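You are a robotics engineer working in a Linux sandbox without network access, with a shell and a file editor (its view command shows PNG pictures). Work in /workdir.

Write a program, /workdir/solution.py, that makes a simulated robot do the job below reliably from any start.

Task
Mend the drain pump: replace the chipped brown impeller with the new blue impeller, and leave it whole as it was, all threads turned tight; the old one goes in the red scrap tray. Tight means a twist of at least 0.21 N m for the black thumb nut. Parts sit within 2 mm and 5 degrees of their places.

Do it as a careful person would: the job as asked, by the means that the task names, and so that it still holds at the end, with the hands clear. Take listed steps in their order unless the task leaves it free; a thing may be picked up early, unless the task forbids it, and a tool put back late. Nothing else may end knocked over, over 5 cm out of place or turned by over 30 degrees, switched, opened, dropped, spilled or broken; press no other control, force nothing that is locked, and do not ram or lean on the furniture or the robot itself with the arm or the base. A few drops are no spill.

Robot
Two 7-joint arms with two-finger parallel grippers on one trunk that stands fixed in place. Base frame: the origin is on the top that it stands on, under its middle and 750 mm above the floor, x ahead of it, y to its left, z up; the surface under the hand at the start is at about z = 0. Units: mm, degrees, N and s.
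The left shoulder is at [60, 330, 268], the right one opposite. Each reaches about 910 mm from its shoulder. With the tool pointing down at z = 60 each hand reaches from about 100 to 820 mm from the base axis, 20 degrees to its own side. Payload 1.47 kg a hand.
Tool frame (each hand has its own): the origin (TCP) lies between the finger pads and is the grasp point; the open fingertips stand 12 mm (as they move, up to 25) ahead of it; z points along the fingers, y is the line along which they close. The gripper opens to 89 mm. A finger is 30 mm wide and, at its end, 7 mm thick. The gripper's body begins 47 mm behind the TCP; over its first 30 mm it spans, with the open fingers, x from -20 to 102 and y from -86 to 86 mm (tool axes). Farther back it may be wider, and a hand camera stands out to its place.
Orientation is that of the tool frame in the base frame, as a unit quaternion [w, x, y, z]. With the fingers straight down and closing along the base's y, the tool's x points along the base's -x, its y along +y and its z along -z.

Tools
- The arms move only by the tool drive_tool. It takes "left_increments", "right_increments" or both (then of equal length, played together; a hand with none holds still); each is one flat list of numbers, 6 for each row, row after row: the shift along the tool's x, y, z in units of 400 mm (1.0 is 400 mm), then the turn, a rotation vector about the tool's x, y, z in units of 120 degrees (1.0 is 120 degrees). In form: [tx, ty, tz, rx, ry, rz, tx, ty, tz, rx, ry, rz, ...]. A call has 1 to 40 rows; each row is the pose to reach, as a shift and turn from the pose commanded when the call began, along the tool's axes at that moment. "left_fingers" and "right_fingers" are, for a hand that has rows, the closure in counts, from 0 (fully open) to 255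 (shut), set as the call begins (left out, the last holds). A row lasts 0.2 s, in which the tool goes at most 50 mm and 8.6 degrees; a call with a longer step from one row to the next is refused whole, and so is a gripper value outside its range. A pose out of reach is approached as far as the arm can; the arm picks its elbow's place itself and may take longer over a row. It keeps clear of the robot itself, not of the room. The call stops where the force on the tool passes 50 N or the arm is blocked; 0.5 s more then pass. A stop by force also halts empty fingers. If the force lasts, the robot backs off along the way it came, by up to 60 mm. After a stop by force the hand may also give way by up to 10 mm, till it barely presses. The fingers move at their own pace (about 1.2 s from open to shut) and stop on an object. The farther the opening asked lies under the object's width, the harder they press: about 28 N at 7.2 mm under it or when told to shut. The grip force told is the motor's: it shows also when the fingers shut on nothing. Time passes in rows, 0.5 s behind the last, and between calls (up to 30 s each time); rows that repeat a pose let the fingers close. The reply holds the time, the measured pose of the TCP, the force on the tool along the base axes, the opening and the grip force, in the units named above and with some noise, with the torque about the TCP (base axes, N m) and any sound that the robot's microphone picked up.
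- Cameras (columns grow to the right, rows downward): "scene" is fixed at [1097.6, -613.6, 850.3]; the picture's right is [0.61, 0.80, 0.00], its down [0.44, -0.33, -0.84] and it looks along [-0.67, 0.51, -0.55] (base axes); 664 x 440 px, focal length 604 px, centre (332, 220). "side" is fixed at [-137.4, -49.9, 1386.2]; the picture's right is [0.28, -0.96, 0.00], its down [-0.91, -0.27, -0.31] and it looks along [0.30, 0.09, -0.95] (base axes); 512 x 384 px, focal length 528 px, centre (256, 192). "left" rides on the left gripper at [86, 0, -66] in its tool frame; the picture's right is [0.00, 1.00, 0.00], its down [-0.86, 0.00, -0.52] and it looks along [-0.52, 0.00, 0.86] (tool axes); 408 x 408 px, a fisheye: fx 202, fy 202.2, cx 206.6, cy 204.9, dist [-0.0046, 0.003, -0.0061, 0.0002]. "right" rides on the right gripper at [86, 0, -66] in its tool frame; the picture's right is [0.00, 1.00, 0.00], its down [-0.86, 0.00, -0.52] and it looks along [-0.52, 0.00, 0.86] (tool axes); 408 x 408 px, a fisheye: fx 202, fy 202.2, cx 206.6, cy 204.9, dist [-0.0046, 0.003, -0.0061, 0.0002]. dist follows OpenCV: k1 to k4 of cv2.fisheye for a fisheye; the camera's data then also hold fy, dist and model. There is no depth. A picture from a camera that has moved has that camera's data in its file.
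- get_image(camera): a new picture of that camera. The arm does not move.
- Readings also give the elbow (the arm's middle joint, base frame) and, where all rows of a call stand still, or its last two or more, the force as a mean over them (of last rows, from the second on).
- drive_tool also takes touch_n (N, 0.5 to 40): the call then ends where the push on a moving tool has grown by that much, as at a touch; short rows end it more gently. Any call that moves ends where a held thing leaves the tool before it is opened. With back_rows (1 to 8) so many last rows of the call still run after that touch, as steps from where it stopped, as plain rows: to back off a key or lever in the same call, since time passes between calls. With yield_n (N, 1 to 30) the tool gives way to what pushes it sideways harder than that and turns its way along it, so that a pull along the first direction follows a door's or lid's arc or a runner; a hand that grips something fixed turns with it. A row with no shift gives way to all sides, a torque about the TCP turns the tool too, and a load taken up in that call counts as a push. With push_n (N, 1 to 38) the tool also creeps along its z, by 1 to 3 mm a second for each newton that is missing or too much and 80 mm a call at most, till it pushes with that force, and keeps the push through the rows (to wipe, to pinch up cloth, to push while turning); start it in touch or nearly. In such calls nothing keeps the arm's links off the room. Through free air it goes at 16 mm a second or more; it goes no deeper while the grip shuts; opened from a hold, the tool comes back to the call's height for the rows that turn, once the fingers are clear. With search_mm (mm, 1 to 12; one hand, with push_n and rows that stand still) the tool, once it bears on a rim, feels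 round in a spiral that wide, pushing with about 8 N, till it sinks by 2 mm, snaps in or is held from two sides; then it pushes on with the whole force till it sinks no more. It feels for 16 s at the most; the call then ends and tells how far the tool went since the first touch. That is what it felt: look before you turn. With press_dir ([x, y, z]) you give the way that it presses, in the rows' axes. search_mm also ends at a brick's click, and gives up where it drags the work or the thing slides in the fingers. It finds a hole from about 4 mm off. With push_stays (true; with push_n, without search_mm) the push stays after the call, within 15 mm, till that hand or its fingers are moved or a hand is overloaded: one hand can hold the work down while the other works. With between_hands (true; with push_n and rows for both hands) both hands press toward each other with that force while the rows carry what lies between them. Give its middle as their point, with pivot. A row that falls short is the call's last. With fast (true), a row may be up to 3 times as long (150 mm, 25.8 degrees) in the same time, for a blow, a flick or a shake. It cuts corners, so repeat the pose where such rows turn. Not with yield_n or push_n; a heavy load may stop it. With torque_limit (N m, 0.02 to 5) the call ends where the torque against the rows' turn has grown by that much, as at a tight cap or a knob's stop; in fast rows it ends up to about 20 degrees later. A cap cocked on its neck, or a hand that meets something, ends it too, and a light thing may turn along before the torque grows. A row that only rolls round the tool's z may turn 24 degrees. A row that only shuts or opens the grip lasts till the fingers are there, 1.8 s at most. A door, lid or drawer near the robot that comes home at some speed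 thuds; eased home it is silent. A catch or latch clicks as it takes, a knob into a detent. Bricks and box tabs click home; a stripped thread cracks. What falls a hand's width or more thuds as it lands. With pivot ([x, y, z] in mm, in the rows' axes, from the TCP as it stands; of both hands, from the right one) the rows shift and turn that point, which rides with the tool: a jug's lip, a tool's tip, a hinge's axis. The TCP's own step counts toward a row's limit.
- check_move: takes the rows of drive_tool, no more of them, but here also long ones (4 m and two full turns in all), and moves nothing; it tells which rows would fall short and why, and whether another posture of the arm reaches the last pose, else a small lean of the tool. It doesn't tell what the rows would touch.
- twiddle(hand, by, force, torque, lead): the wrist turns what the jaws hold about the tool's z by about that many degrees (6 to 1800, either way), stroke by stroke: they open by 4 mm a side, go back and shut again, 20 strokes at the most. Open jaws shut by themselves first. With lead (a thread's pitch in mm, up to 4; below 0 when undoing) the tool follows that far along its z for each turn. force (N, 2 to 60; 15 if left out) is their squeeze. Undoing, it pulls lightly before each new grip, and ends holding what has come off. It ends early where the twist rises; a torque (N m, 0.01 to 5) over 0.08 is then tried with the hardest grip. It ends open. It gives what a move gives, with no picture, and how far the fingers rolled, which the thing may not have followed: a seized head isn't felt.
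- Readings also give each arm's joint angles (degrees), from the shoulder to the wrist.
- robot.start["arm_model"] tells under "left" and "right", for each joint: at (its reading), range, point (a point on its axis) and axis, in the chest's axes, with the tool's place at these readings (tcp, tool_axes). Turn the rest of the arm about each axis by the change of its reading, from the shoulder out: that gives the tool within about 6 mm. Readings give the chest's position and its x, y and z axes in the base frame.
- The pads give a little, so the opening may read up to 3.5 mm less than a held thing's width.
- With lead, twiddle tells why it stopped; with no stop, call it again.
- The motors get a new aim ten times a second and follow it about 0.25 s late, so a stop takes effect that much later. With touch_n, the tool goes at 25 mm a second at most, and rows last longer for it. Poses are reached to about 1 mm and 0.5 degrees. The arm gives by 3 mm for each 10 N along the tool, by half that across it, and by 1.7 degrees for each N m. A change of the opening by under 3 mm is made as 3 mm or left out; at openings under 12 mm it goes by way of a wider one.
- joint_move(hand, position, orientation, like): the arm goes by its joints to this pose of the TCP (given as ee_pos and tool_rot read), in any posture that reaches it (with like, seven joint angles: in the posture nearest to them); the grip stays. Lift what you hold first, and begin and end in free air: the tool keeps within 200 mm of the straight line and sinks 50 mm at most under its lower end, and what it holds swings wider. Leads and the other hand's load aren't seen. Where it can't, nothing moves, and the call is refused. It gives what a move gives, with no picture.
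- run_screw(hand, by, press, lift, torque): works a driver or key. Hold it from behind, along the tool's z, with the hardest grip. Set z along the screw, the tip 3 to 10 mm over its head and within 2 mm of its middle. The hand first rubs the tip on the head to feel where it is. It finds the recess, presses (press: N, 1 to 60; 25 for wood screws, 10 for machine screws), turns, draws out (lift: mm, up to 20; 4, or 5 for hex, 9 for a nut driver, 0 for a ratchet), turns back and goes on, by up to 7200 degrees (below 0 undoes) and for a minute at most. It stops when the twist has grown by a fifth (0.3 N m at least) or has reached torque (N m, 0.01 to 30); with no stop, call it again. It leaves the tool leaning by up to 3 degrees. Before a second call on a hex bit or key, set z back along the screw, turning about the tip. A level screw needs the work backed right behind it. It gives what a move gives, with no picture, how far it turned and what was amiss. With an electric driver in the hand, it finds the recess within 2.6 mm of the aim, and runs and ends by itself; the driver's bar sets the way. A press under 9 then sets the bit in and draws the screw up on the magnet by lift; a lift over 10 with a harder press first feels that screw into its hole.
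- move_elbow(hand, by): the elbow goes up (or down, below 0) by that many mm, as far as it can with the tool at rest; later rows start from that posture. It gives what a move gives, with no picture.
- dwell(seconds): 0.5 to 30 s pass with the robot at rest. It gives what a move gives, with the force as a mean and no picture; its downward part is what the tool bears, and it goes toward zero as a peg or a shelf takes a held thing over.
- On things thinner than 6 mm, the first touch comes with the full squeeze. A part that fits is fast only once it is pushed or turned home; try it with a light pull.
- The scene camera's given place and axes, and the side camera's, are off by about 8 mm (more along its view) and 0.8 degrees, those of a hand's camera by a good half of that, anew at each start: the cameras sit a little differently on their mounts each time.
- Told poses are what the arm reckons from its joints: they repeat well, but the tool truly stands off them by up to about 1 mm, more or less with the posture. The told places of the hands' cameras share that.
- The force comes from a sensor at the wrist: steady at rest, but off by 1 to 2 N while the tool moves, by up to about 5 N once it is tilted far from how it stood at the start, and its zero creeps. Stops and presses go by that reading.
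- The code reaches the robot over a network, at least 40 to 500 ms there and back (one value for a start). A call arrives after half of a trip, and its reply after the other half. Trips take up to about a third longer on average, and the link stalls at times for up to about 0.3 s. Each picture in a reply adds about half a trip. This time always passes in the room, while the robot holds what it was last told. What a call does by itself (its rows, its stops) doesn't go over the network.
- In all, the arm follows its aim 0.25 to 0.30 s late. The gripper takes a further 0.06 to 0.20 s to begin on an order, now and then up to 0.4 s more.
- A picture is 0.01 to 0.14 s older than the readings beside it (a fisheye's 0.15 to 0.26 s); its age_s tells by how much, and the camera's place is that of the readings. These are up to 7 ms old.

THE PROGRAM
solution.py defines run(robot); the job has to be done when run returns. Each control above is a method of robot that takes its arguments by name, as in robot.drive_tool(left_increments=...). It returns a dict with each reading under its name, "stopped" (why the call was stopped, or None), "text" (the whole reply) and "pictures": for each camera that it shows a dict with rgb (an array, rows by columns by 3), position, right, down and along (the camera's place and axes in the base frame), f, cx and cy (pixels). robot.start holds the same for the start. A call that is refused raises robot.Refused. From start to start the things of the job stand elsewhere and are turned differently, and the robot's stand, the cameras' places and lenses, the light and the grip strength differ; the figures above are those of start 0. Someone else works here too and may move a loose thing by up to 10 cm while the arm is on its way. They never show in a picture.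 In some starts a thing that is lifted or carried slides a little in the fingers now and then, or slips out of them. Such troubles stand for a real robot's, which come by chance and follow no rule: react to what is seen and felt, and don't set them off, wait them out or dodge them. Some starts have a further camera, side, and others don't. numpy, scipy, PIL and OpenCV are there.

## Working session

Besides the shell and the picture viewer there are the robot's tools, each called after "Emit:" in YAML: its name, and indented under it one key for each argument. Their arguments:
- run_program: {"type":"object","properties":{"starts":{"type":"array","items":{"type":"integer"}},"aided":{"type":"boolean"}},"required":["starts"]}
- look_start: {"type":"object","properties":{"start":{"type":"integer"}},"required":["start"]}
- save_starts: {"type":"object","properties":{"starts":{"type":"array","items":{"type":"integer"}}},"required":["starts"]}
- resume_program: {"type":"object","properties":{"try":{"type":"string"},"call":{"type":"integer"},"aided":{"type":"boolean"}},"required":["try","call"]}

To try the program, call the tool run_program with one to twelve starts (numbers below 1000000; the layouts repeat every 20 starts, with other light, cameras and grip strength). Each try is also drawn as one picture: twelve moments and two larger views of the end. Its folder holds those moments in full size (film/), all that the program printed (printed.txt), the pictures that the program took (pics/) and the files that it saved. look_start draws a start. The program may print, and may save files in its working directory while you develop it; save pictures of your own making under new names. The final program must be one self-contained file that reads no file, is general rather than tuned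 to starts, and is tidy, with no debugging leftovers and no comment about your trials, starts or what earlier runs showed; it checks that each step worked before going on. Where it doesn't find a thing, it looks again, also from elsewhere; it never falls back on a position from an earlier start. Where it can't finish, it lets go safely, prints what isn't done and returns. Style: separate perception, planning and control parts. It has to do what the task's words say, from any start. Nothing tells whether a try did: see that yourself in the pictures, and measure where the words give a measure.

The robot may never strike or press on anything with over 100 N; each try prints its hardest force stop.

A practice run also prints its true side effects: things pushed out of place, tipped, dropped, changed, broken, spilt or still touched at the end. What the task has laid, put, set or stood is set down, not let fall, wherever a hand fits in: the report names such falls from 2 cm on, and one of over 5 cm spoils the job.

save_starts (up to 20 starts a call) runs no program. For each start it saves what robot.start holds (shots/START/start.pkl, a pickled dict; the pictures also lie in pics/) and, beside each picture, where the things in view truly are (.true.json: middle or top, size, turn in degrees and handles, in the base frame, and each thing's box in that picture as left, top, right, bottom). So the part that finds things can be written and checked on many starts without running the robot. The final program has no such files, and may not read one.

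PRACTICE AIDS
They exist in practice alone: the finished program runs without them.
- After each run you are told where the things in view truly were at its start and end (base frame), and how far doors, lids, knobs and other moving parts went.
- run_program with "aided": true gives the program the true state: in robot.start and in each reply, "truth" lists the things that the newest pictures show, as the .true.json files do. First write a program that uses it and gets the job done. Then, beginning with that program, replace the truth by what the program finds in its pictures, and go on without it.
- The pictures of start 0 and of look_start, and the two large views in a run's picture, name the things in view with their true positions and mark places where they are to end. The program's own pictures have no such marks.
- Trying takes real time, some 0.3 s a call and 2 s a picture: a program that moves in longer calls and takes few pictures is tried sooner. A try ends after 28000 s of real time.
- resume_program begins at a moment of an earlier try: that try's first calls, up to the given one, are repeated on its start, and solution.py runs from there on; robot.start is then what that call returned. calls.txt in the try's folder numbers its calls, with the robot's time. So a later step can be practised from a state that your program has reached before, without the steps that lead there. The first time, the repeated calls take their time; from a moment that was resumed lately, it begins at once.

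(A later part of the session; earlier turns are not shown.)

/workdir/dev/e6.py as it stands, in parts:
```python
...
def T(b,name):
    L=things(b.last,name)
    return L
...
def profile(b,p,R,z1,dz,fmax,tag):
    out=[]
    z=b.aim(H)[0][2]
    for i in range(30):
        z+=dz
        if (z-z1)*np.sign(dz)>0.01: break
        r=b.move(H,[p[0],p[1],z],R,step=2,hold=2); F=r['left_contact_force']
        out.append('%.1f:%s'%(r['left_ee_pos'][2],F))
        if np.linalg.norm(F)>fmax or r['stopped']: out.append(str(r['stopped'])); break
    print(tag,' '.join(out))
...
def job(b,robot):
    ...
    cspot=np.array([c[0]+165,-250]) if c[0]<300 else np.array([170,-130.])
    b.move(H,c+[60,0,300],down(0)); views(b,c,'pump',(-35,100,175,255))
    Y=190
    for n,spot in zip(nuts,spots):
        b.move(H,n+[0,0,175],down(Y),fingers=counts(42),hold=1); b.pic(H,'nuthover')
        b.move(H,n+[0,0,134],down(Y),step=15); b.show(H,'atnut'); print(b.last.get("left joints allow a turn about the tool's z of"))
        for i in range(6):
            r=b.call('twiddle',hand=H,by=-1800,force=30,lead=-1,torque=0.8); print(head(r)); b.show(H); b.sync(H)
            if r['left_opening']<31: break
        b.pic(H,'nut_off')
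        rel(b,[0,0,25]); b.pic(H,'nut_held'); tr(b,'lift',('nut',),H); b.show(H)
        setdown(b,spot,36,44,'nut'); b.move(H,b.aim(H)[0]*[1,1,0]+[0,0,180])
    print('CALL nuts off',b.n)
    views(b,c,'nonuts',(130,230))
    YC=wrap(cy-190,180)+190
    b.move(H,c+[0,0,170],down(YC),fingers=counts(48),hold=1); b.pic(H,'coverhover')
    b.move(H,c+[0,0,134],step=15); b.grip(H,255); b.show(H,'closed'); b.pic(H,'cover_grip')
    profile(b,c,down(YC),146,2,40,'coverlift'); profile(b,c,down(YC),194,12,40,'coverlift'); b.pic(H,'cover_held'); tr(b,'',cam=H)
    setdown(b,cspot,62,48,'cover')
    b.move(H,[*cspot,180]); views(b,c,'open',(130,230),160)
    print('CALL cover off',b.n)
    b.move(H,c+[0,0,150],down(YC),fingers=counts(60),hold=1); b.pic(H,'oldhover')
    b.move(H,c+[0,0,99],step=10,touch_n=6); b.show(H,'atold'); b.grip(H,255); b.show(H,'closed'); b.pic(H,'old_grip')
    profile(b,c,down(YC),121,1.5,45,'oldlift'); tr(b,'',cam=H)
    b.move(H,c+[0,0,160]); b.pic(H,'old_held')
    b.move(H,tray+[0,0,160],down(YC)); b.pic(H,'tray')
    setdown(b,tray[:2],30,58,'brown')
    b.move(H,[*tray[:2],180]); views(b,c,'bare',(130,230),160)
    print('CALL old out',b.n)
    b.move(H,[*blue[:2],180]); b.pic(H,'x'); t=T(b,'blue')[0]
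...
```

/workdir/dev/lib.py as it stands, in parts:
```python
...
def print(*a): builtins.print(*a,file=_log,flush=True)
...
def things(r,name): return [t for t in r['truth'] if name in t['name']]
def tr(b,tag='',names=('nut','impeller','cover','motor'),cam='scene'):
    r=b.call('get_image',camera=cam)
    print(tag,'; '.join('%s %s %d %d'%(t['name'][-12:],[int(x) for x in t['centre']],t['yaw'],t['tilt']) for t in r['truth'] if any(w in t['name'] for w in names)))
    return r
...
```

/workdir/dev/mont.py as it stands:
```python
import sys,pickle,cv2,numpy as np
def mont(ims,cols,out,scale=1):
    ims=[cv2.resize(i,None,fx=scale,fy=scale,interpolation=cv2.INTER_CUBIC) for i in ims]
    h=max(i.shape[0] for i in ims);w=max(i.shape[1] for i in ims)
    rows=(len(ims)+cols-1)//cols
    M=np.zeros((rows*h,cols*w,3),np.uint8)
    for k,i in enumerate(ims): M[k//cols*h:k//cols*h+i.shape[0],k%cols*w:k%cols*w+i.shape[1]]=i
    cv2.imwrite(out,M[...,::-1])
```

```bash
cd /workdir/dev; cat > geo.py <<'E'
import numpy as np,cv2,pickle
from scipy.spatial.transform import Rotation as Rot
from mont import mont
def quat_R(q): return Rot.from_quat([q[1],q[2],q[3],q[0]]).as_matrix()
def Rz(a): return Rot.from_euler('z',a,degrees=True).as_matrix()
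def load(run): return pickle.load(open(f'/workdir/runs/{run}/shots.pkl','rb'))
def th(s,name): return [t for t in s['truth'] if name in t['name']]
E
python3 - <<'E'
from geo import *
S=load('009_start22')
print([(i,s['tag']) for i,s in enumerate(S)])
idx=[i for i,s in enumerate(S) if s['tag'] in('open','bare','oldhover','new')]
mont([S[i]['pic']['rgb'][10:290,64:344] for i in idx],3,'../v/a.png',2.2)
for r in (0,4,8,14,22,25):
    out=[]
    for s in load(f'009_start{r}'):
        rd=s['read']
        if 20<rd['left_opening']<50 and rd['left_finger_force']>5 or rd['left_opening']<1:
            p=np.array(rd['left_ee_pos']);R=quat_R(rd['left_tool_rot'])
            t=min([t for t in s['truth'] if 'centre' in t and any(w in t['name'] for w in('nut','cover','impeller'))],key=lambda t:np.linalg.norm(t['centre']-p))
            out.append('%s%s t%d f%d'%(s['tag'],np.round(R.T@(t['centre']-p)).astype(int).tolist(),t['tilt'],rd['left_finger_force']))
    print(r,' '.join(out).replace(', ',','))
E
```

```text
[(0, 'over'), (1, 'over'), (2, 'over'), (3, 'pump'), (4, 'pump'), (5, 'pump'), (6, 'pump'), (7, 'nuthover'), (8, 'nut_off'), (9, 'nut_held'), (10, 'nut_low'), (11, 'nut_down'), (12, 'nut_down'), (13, 'nuthover'), (14, 'nut_off'), (15, 'nut_held'), (16, 'nut_low'), (17, 'nut_down'), (18, 'nut_down'), (19, 'nonuts'), (20, 'nonuts'), (21, 'coverhover'), (22, 'cover_grip'), (23, 'cover_held'), (24, 'cover_low'), (25, 'cover_down'), (26, 'cover_down'), (27, 'open'), (28, 'open'), (29, 'oldhover'), (30, 'old_grip'), (31, 'old_held'), (32, 'tray'), (33, 'brown_low'), (34, 'brown_down'), (35, 'brown_down'), (36, 'bare'), (37, 'bare'), (38, 'x'), (39, 'bluehover'), (40, 'bluehover'), (41, 'blue_grip'), (42, 'blue_over'), (43, 'blue_in'), (44, 'new'), (45, 'x'), (46, 'coverhover2'),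 (47, 'cover_grip2'), (48, 'cover_over'), (49, 'nuthover2'), (50, 'nuthover2'), (51, 'nut_grip2'), (52, 'nut_over'), (53, 'nuthover2'), (54, 'nuthover2'), (55, 'nut_grip2'), (56, 'nut_over'), (57, 'done')]
0 nut_off[1,0,19] t0 f27 nut_held[0,0,19] t0 f13 nut_low[0,0,20] t0 f27 nut_off[0,-1,19] t1 f27 nut_held[0,0,19] t1 f28 nut_low[0,0,19] t1 f28 cover_grip[2,-13,37] t0 f27 cover_held[2,-14,37] t0 f28 cover_low[2,-13,36] t0 f27 old_grip[-1,0,18] t0 f27 old_held[-2,2,18] t1 f27 tray[-1,1,18] t2 f27 brown_low[-1,0,16] t1 f27 blue_grip[1,0,17] t0 f26 blue_over[1,0,17] t0 f27 blue_in[1,1,16] t0 f26 cover_grip2[1,-13,31] t0 f28 cover_over[1,-13,30] t1 f28 nut_grip2[0,1,16] t0 f28 nut_over[0,0,16] t0 f28 nut_grip2[0,0,19] t0 f28 nut_over[0,0,19] t0 f27
4 nut_off[0,0,20] t1 f26 nut_held[0,0,20] t1 f26 nut_low[0,0,20] t1 f27 nut_off[0,0,19] t1 f27 nut_held[0,0,19] t1 f26 nut_low[0,0,19] t1 f26 cover_grip[3,-14,36] t0 f26 cover_held[2,-13,36] t0 f27 cover_low[2,-14,35] t0 f26 old_grip[1,0,17] t0 f25 old_held[1,-1,19] t1 f25 tray[1,0,20] t1 f26 brown_low[1,0,21] t1 f26 blue_grip[1,0,16] t0 f26 blue_over[0,-1,16] t0 f26 blue_in[0,-1,16] t3 f26 cover_grip2[1,-14,36] t0 f26 cover_over[2,-3,96] t3 f21 nut_grip2[2,0,17] t0 f27 nut_over[2,0,17] t0 f26 nut_grip2[-1,0,18] t0 f27 nut_over[-1,0,18] t0 f26
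8 nut_off[0,0,20] t1 f27 nut_held[0,0,20] t1 f28 nut_low[0,0,19] t1 f28 nut_off[0,0,18] t2 f27 nut_held[-1,0,18] t2 f28 nut_low[-1,0,19] t2 f28 cover_grip[-1,-14,36] t0 f28 cover_held[-1,-14,35] t0 f27 cover_low[-1,-14,35] t0 f28 old_grip[0,0,16] t0 f27 old_held[-1,0,17] t0 f27 tray[-1,0,17] t0 f27 brown_low[-1,0,14] t1 f27 blue_grip[-1,0,17] t0 f27 blue_over[-1,0,17] t1 f27 blue_in[-1,0,18] t7 f27 cover_grip2[-82,-75,50] t3 f22 cover_over[-65,-107,57] t3 f22 nut_grip2[-59,-2,0] t3 f22 nut_over[-63,-64,40] t3 f22 nut_grip2[-1,0,22] t0 f27 nut_over[-1,1,22] t1 f27
14 nut_off[0,0,19] t0 f28 nut_held[1,0,19] t0 f27 nut_low[0,0,19] t0 f28 nut_off[-1,0,18] t2 f28 nut_held[0,0,18] t2 f28 nut_low[-1,0,18] t2 f28 cover_grip[-2,13,36] t0 f27 cover_held[-3,13,36] t0 f27 cover_low[-3,13,36] t0 f27 old_grip[1,0,17] t0 f27 old_held[2,-1,15] t0 f26 tray[1,0,18] t1 f26 brown_low[0,0,16] t1 f28 blue_grip[0,0,15] t0 f26 blue_over[0,0,15] t1 f26 blue_in[0,0,15] t0 f27 cover_grip2[-3,13,31] t0 f28 cover_over[-3,13,31] t0 f27 nut_grip2[-1,0,17] t0 f27 nut_over[-1,0,17] t1 f27 nut_grip2[0,0,19] t0 f28 nut_over[0,0,19] t0 f27
22 nut_off[1,0,20] t0 f27 nut_held[1,0,20] t0 f28 nut_low[0,0,20] t0 f27 nut_off[0,0,20] t0 f27 nut_held[-1,0,19] t0 f27 nut_low[0,0,20] t0 f28 cover_grip[-1,13,35] t0 f27 cover_held[-2,13,35] t0 f28 cover_low[-2,13,35] t0 f27 old_grip[1,0,17] t0 f27 old_held[1,0,18] t0 f27 tray[1,1,18] t0 f27 brown_low[1,0,18] t0 f27 blue_grip[0,0,18] t0 f26 blue_over[0,0,18] t0 f26 blue_in[0,0,17] t0 f26 cover_grip2[-2,13,36] t0 f28 cover_over[-2,14,36] t0 f27 nut_grip2[-1,0,17] t0 f28 nut_over[0,0,17] t1 f28 nut_grip2[0,0,19] t0 f27 nut_over[1,0,19] t0 f28
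25 nut_off[0,0,19] t0 f27 nut_held[0,0,19] t0 f28 nut_low[91,-13,37] t0 f15 nut_off[0,0,20] t1 f27 nut_held[0,0,20] t1 f27 nut_low[1,-1,20] t1 f28 cover_grip[-2,14,36] t0 f27 cover_held[-2,13,36] t0 f28 cover_low[-2,14,35] t0 f27 old_grip[1,0,17] t0 f27 old_held[1,0,18] t0 f27 tray[2,0,15] t1 f27 brown_low[5,1,3] t28 f26 blue_grip[0,0,17] t0 f27 blue_over[-8,-32,114] t0 f22 blue_in[-6,-45,14] t0 f22 cover_grip2[-2,14,37] t0 f28 cover_over[-2,13,37] t0 f28 nut_grip2[3,0,16] t0 f28 nut_over[2,0,17] t0 f28
```

View /workdir/v/a.png

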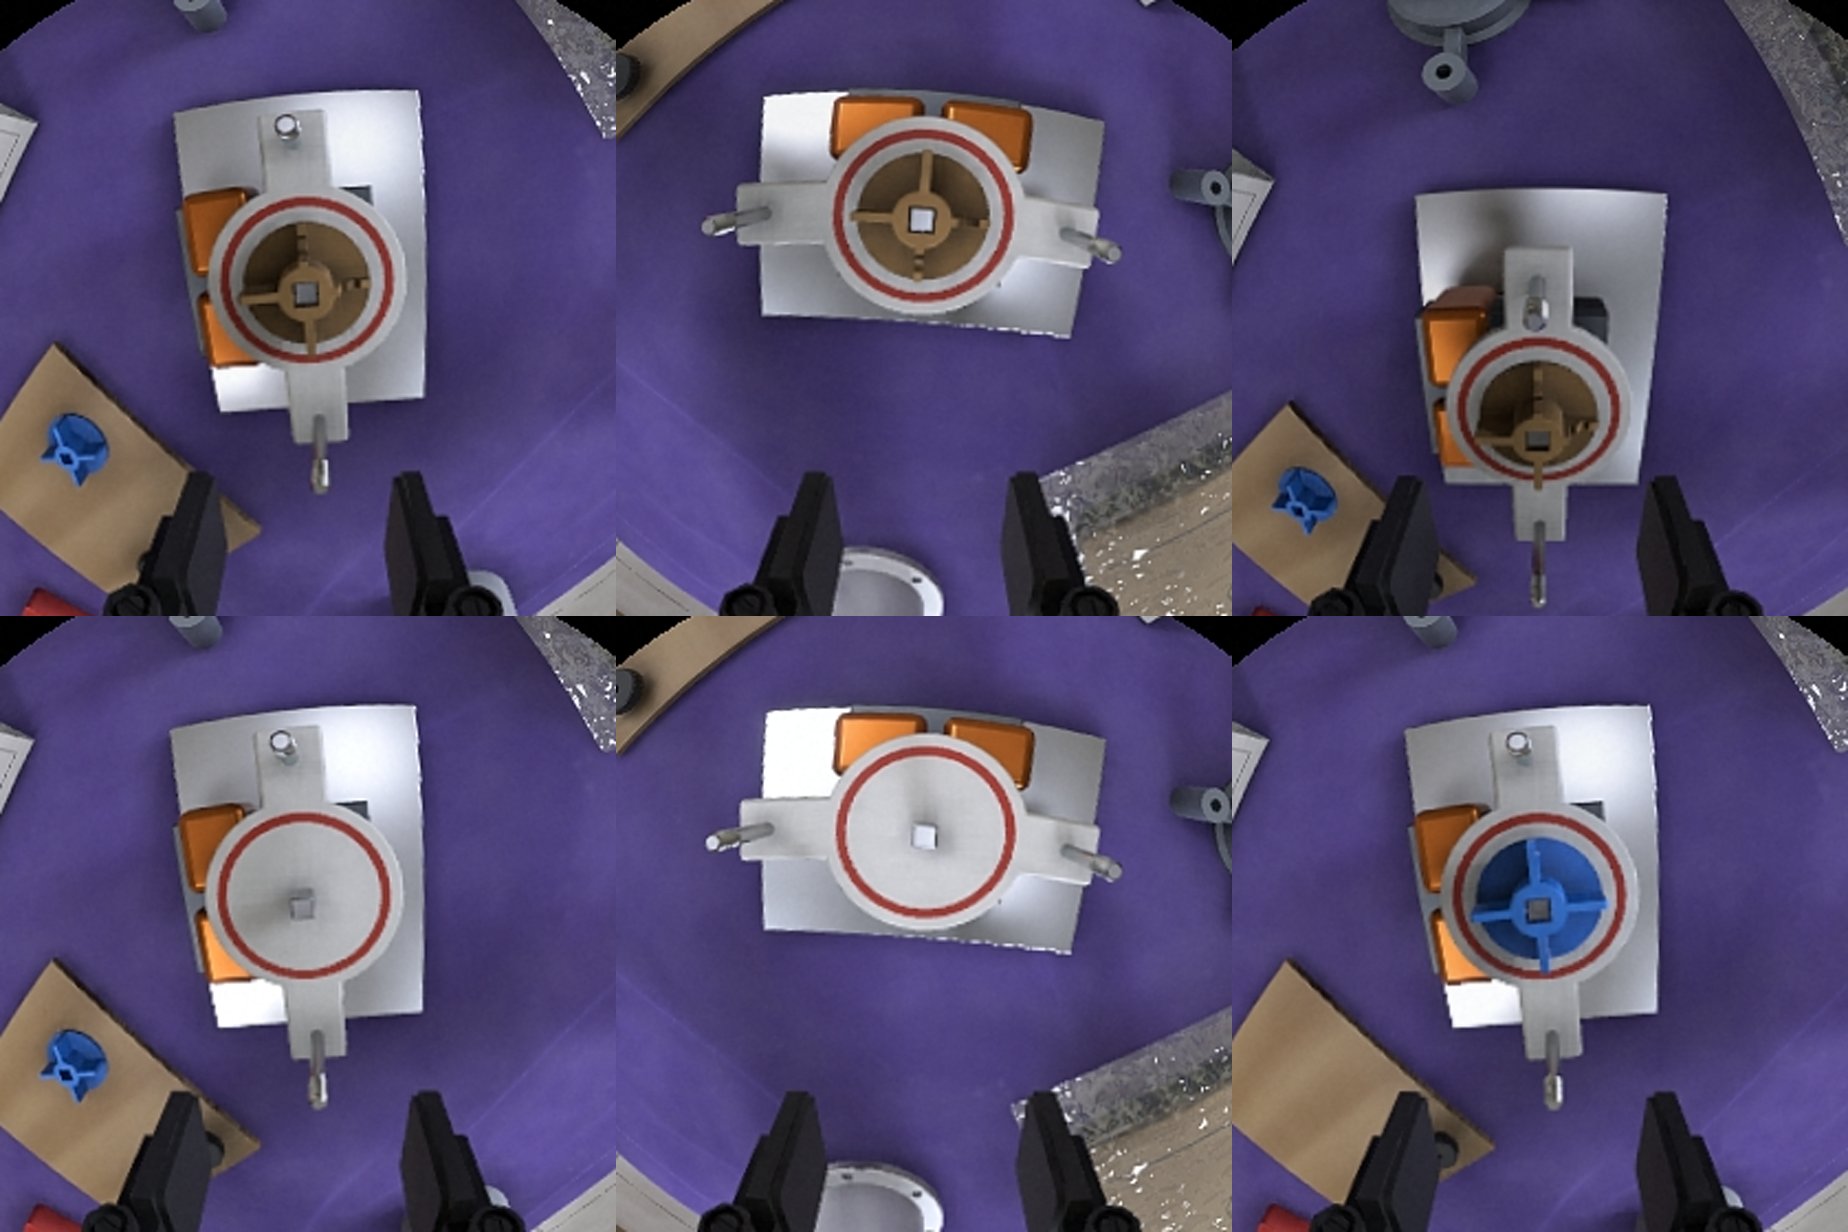

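```bash
cd /workdir; ls; cat dev/lib.py
```

```text
dev
pics
runs
shots
solution.py
start0
tab.py
v
import numpy as np, pickle, time, builtins
from scipy.spatial.transform import Rotation as Rot
_log=open('log.txt','w')
def print(*a): builtins.print(*a,file=_log,flush=True)
def quat_R(q): return Rot.from_quat([q[1],q[2],q[3],q[0]]).as_matrix()
DOWN=np.diag([-1.,1.,-1.])
def Rz(a): return Rot.from_euler('z',a,degrees=True).as_matrix()
def Ry(a): return Rot.from_euler('y',a,degrees=True).as_matrix()
def Rx(a): return Rot.from_euler('x',a,degrees=True).as_matrix()
def down(yaw=0,pitch=0): return Rz(yaw)@DOWN@Ry(pitch)
def wrap(a,p=360): return (a+p/2)%p-p/2
def yaw_of(R): return np.degrees(np.arctan2(-R[0,1],R[1,1]))
def counts(w): return int(np.clip(round(np.interp(w,[0,7.9,18.8,30,36.8,54,72,88.8],[255,230,200,170,150,100,50,0])),0,255))
def tip(w): return 12+np.sqrt(55**2-(35.465-(88.8-w)/2)**2)-42.04
SH={'left':np.array([60,330.]),'right':np.array([60,-330.])}
def bearing(h,p): d=np.array(p[:2])-SH[h]; return np.degrees(np.arctan2(d[1],d[0]))
class Bot:
    def __init__(s,robot,maxcalls=200,maxwall=900):
        s.r=robot; s.last=dict(robot.start); s.n=0; s.cmd={}; s.shots=[]; s.t0=time.time(); s.maxcalls=maxcalls; s.maxwall=maxwall
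    def pose(s,h): return np.array(s.last[h+'_ee_pos'],float),quat_R(s.last[h+'_tool_rot'])
    def call(s,name,**k):
        if s.n>=s.maxcalls or time.time()-s.t0>s.maxwall:
            s.save(); raise RuntimeError('watchdog')
        r=getattr(s.r,name)(**k); s.last={**s.last,**r}; s.n+=1
        return r
    def drive(s,h,rows,fingers=None,**k):
        kw={h+'_increments':[float(x) for r in rows for x in np.r_[np.array(r[:3])/400,np.array(r[3:])/120]],**k}
        if fingers is not None: kw[h+'_fingers']=int(fingers)
        return s.call('drive_tool',**kw)
    def move(s,h,p,R=None,step=45,turn=8.3,fingers=None,hold=0,**k):
        p0,R0=s.aim(h); p=np.array(p,float)
        if R is None: R=R0
        j=(1 if h=='left' else -1)*s.last[h+'_joint angles'][6]-(bearing(h,p)-bearing(h,p0))
        dy=wrap(yaw_of(R)-yaw_of(R0)); dy=wrap(j+dy)-j
        w=Rot.from_matrix((Rz(dy)@R0).T@R).as_rotvec()
        n=int(max(1,np.ceil(np.linalg.norm(p-p0)/step),np.ceil((abs(dy)+np.degrees(np.linalg.norm(w)))/turn)))
        P=[(p0+(p-p0)*i/n,Rz(dy*i/n)@R0@Rot.from_rotvec(w*i/n).as_matrix()) for i in range(1,n+1)]
        P+=[P[-1]]*hold
        for a in range(0,len(P),40):
            rows=[np.r_[R0.T@(q-p0),Rot.from_matrix(R0.T@Q).as_rotvec(degrees=True)] for q,Q in P[a:a+40]]
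            r=s.drive(h,rows,fingers,**k)
            if r['stopped']: break
            p0,R0=P[a:a+40][-1]
        s.cmd[h]=(p0,R0) if not r['stopped'] and 'push_n' not in k else s.pose(h)
        return r
    def aim(s,h):
        p,R=s.pose(h)
        if h in s.cmd and np.linalg.norm(s.cmd[h][0]-p)<8 and Rot.from_matrix(R.T@s.cmd[h][1]).magnitude()<0.05: return s.cmd[h]
        return p,R
    def sync(s,h): s.cmd[h]=s.pose(h)
    def fine(s,h,p,R):
        s.move(h,p,R,hold=1)
        for i in range(2):
            if np.linalg.norm(s.pose(h)[0]-p)<0.35: break
            s.sync(h); s.move(h,p,R,hold=1)
    def grip(s,h,c): return s.drive(h,[[0]*6],c)
    def pic(s,c,tag=''):
        r=s.call('get_image',camera=c); p=r['pictures'][c]
        s.shots.append(dict(tag=tag,cam=c,pic=p,truth=r.get('truth'),read={k:v for k,v in s.last.items() if k not in('pictures','truth','arm_model')}))
        return p
    def save(s): pickle.dump(s.shots,open('shots.pkl','wb'))
    def show(s,h,tag=''):
        l=s.last; p,R=s.pose(h); w=Rot.from_matrix(R@down(yaw_of(R)).T).as_rotvec(degrees=True)
        print(tag,'#%d t'%s.n,l['t'],'w%d'%(time.time()-s.t0),l[h+'_ee_pos'],'yaw %.1f tilt %.1f %.1f'%(yaw_of(R),w[0],w[1]),'F',l[h+'_contact_force'],'T',l[h+'_torque'],'op',l[h+'_opening'],l[h+'_finger_force'],'J7',l[h+'_joint angles'][6],(l['stopped'] or '')[:60])
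def things(r,name): return [t for t in r['truth'] if name in t['name']]
def tr(b,tag='',names=('nut','impeller','cover','motor'),cam='scene'):
    r=b.call('get_image',camera=cam)
    print(tag,'; '.join('%s %s %d %d'%(t['name'][-12:],[int(x) for x in t['centre']],t['yaw'],t['tilt']) for t in r['truth'] if any(w in t['name'] for w in names)))
    return r
def head(r): 
    return ' | '.join(l for l in r['text'].split('\n') if not l.startswith(('left','right','chest','t:')))

def fk(model,q,chest):
    p=np.array(model['tcp'],float); R=np.array(model['tool_axes'],float).T
    for i in range(6,-1,-1):
        a=np.array(model['axis'][i]); o=np.array(model['point'][i])
        Q=Rot.from_rotvec(a/np.linalg.norm(a)*(q[i]-model['at'][i]),degrees=True).as_matrix()
        p=o+Q@(p-o); R=Q@R
    return p+chest,Rot.from_matrix(R)
```

```bash
cd /workdir; cat dev/e6.py; cat dev/geo.py; cat dev/mont.py; ls runs; ls runs/009_start22
```

```text
H='left'
def T(b,name):
    L=things(b.last,name)
    return L
def vec(t,z=0): return np.r_[t['centre'][:2],z]
def views(b,c,tag,yaws=(-30,150,250),z=165):
    for yaw,dx in zip(yaws,(50,75,30,60)):
        b.move(H,c+[0,0,z]+Rz(yaw)@[dx,0,0],down(yaw),hold=1); b.pic(H,tag)
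def rel(b,p): b.move(H,b.aim(H)[0]+np.array(p),step=15)
def setdown(b,spot,z,w,tag):
    R=b.aim(H)[1]
    b.move(H,[*spot,max(b.aim(H)[0][2],z+60)],R); b.move(H,[*spot,z+20],R,hold=1); b.pic(H,tag+'_low'); tr(b,'low',(tag[:5],),H)
    b.move(H,[*spot,z-12],R,step=2,touch_n=3); b.show(H,'touch')
    b.grip(H,counts(w)); b.move(H,[*spot,z+70],R,step=25,hold=1); b.pic(H,tag+'_down')
    b.move(H,np.r_[spot,z+70]+R@[-70,0,0],R,hold=1); b.pic(H,tag+'_down')
def profile(b,p,R,z1,dz,fmax,tag):
    out=[]
    z=b.aim(H)[0][2]
    for i in range(30):
        z+=dz
        if (z-z1)*np.sign(dz)>0.01: break
        r=b.move(H,[p[0],p[1],z],R,step=2,hold=2); F=r['left_contact_force']
        out.append('%.1f:%s'%(r['left_ee_pos'][2],F))
        if np.linalg.norm(F)>fmax or r['stopped']: out.append(str(r['stopped'])); break
    print(tag,' '.join(out))
def run(robot):
    b=Bot(robot,520,3000)
    try: job(b,robot)
    finally: b.save()
def job(b,robot):
    b.move(H,[330,40,340],down(0),fingers=0)
    b.move('right',[330,-660,420],down(60))
    q=[115,-20,-172,70,0,105,0]
    p,R=fk(robot.start['arm_model']['right'],q,np.array(robot.start['chest position'])); x,y,z,w=R.as_quat()
    print('park',p)
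    r=b.call('joint_move',hand='right',position=p.tolist(),orientation=[w,x,y,z],like=q); print(r['right_joint angles'],r['right_elbow'],head(r))
    b.pic(H,'over'); b.pic('scene','over'); b.pic(H,'over')
    m=T(b,'motor')[0]; nuts=sorted([vec(t) for t in T(b,'nut')],key=lambda n:-np.linalg.norm(n-vec(m)))
    cy=m['yaw']; tray=vec(T(b,'red scrap')[0]); board=T(b,'board')[0]; blue=vec(T(b,'blue')[0])
    c=(vec(m)+nuts[0]+nuts[1]+Rz(cy)@[5,0,0])/3
    cand=[vec(board)+Rz(board['yaw'])@[i,j,0] for i in(-60,0,60) for j in (-65,0,60)]
    cand=[s for s in cand if np.linalg.norm(s-blue)>75]; cand.sort(key=lambda s:s[0]); spots=[cand[0][:2],cand[1][:2]]
    cspot=np.array([c[0]+165,-250]) if c[0]<300 else np.array([170,-130.])
    b.move(H,c+[60,0,300],down(0)); views(b,c,'pump',(-35,100,175,255))
    Y=190
    for n,spot in zip(nuts,spots):
        b.move(H,n+[0,0,175],down(Y),fingers=counts(42),hold=1); b.pic(H,'nuthover')
        b.move(H,n+[0,0,134],down(Y),step=15); b.show(H,'atnut'); print(b.last.get("left joints allow a turn about the tool's z of"))
        for i in range(6):
            r=b.call('twiddle',hand=H,by=-1800,force=30,lead=-1,torque=0.8); print(head(r)); b.show(H); b.sync(H)
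            if r['left_opening']<31: break
        b.pic(H,'nut_off')
        rel(b,[0,0,25]); b.pic(H,'nut_held'); tr(b,'lift',('nut',),H); b.show(H)
        setdown(b,spot,36,44,'nut'); b.move(H,b.aim(H)[0]*[1,1,0]+[0,0,180])
    print('CALL nuts off',b.n)
    views(b,c,'nonuts',(130,230))
    YC=wrap(cy-190,180)+190
    b.move(H,c+[0,0,170],down(YC),fingers=counts(48),hold=1); b.pic(H,'coverhover')
    b.move(H,c+[0,0,134],step=15); b.grip(H,255); b.show(H,'closed'); b.pic(H,'cover_grip')
    profile(b,c,down(YC),146,2,40,'coverlift'); profile(b,c,down(YC),194,12,40,'coverlift'); b.pic(H,'cover_held'); tr(b,'',cam=H)
    setdown(b,cspot,62,48,'cover')
    b.move(H,[*cspot,180]); views(b,c,'open',(130,230),160)
    print('CALL cover off',b.n)
    b.move(H,c+[0,0,150],down(YC),fingers=counts(60),hold=1); b.pic(H,'oldhover')
    b.move(H,c+[0,0,99],step=10,touch_n=6); b.show(H,'atold'); b.grip(H,255); b.show(H,'closed'); b.pic(H,'old_grip')
    profile(b,c,down(YC),121,1.5,45,'oldlift'); tr(b,'',cam=H)
    b.move(H,c+[0,0,160]); b.pic(H,'old_held')
    b.move(H,tray+[0,0,160],down(YC)); b.pic(H,'tray')
    setdown(b,tray[:2],30,58,'brown')
    b.move(H,[*tray[:2],180]); views(b,c,'bare',(130,230),160)
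    print('CALL old out',b.n)
    b.move(H,[*blue[:2],180]); b.pic(H,'x'); t=T(b,'blue')[0]
    for i in range(2):
        yb=wrap(t['yaw']-150,90)+150; blue=vec(t)
        b.move(H,blue+[0,0,75],down(yb),fingers=counts(62),hold=1); b.pic(H,'bluehover'); t=T(b,'blue')[0]
    b.move(H,blue+[0,0,35],step=10,touch_n=6); b.grip(H,255); b.show(H,'closed'); b.pic(H,'blue_grip')
    b.move(H,blue+[0,0,160]); b.move(H,c+[0,0,160],down(YC)); b.fine(H,c+[0,0,124],down(YC)); b.pic(H,'blue_over'); tr(b,'',cam=H); b.show(H)
    print('CALL blue over',b.n)
    profile(b,c,down(YC),92,-1.5,12,'bluein'); tr(b,'',cam=H)
    r=b.drive(H,[[0]*6]*5,push_n=20,search_mm=4); print(head(r)); b.show(H); b.sync(H); b.pic(H,'blue_in')
    b.grip(H,counts(60)); b.move(H,c+[0,0,160],down(YC),step=15); tr(b,'blue released',cam=H); views(b,c,'new',(130,),160)
    b.move(H,[*cspot,170],down(YC)); b.pic(H,'x'); t=T(b,'cover')[0]; cc=vec(t)+Rz(t['yaw'])@[2.5,14.3,0]; yc=wrap(t['yaw']-YC,180)+YC
    b.move(H,cc+[0,0,100],down(yc),fingers=counts(48),hold=1); b.pic(H,'coverhover2')
    b.move(H,cc+[0,0,62],step=10,touch_n=6); b.grip(H,255); b.show(H,'closed'); b.pic(H,'cover_grip2')
    b.move(H,cc+[0,0,195]); b.move(H,c+[0,0,195],down(YC)); b.fine(H,c+[0,0,184],down(YC)); b.pic(H,'cover_over'); tr(b,'',cam=H)
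    print('CALL cover over',b.n)
    profile(b,c,down(YC),128,-2,12,'coverin'); tr(b,'',cam=H)
    r=b.drive(H,[[0]*6]*5,push_n=15,search_mm=4); print(head(r)); b.show(H); b.sync(H)
    b.grip(H,counts(48)); b.move(H,c+[0,0,180],down(YC),step=15); tr(b,'cover released',cam=H)
    for n,spot in zip(nuts,spots):
        b.move(H,[*spot,180],down(Y))
        for i in range(2):
            b.pic(H,'nuthover2'); s=min([vec(t) for t in T(b,'nut') if t['centre'][2]<50],key=lambda v:np.linalg.norm(v[:2]-spot))
            b.move(H,s+[0,0,75],down(Y),fingers=counts(44),hold=1)
        b.move(H,s+[0,0,36],step=10,touch_n=6); b.grip(H,255); b.show(H,'closed'); b.pic(H,'nut_grip2')
        b.move(H,s+[0,0,170]); b.move(H,n+[0,0,170]); b.fine(H,n+[0,0,150],down(Y)); b.pic(H,'nut_over'); tr(b,'',('nut',),H)
        print('CALL nut over',b.n)
        profile(b,n,down(Y),134,-1,5,'nutin')
        if b.pose(H)[0][2]>143.5:
            r=b.drive(H,[[0]*6]*5,push_n=8,search_mm=3); print(head(r)); b.show(H); b.sync(H)
        for i in range(5):
            r=b.call('twiddle',hand=H,by=1800,force=20,lead=1,torque=0.32); print(head(r)); b.show(H); b.sync(H)
            if r['stopped']: break
        b.grip(H,counts(44)); rel(b,[0,0,45]); tr(b,'',cam=H)
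    views(b,c,'done',(130,))
import numpy as np,cv2,pickle
from scipy.spatial.transform import Rotation as Rot
from mont import mont
def quat_R(q): return Rot.from_quat([q[1],q[2],q[3],q[0]]).as_matrix()
def Rz(a): return Rot.from_euler('z',a,degrees=True).as_matrix()
def load(run): return pickle.load(open(f'/workdir/runs/{run}/shots.pkl','rb'))
def th(s,name): return [t for t in s['truth'] if name in t['name']]
import sys,pickle,cv2,numpy as np
def mont(ims,cols,out,scale=1):
    ims=[cv2.resize(i,None,fx=scale,fy=scale,interpolation=cv2.INTER_CUBIC) for i in ims]
    h=max(i.shape[0] for i in ims);w=max(i.shape[1] for i in ims)
    rows=(len(ims)+cols-1)//cols
    M=np.zeros((rows*h,cols*w,3),np.uint8)
    for k,i in enumerate(ims): M[k//cols*h:k//cols*h+i.shape[0],k%cols*w:k%cols*w+i.shape[1]]=i
    cv2.imwrite(out,M[...,::-1])
002_start0
003_start0
004_start0
005_start1
005_start17
005_start7
005_start8
006_start8
007_start4
007_start8
008_start4
008_start7
008_start8
009_start0
009_start14
009_start22
009_start25
009_start4
009_start8
calls.txt
film
film.png
log.txt
pics
printed.txt
shots.pkl
solution.py
```

```bash
cd /workdir/dev; cat > m1.py <<'E'
import sys
from geo import *
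run=sys.argv[1]; a=int(sys.argv[2]); b=int(sys.argv[3])
S=[s for s in load(run) if s['cam']=='left']
print(len(S))
ims=[]
for i,s in list(enumerate(S))[a:b]:
    im=s['pic']['rgb'].copy(); cv2.putText(im,f"{i} {s['tag']}",(3,14),0,0.5,(255,255,0),1); ims.append(im)
mont(ims,4,'/workdir/v/m.png')
E
python m1.py 009_start22 0 16; cp ../v/m.png ../v/m_a.png; python m1.py 009_start22 16 32; cp ../v/m.png ../v/m_b.png;python m1.py 009_start22 32 48; cp ../v/m.png ../v/m_c.png;python m1.py 009_start22 48 64; cp ../v/m.png ../v/m_d.png
```

```text
57
57
57
57
```

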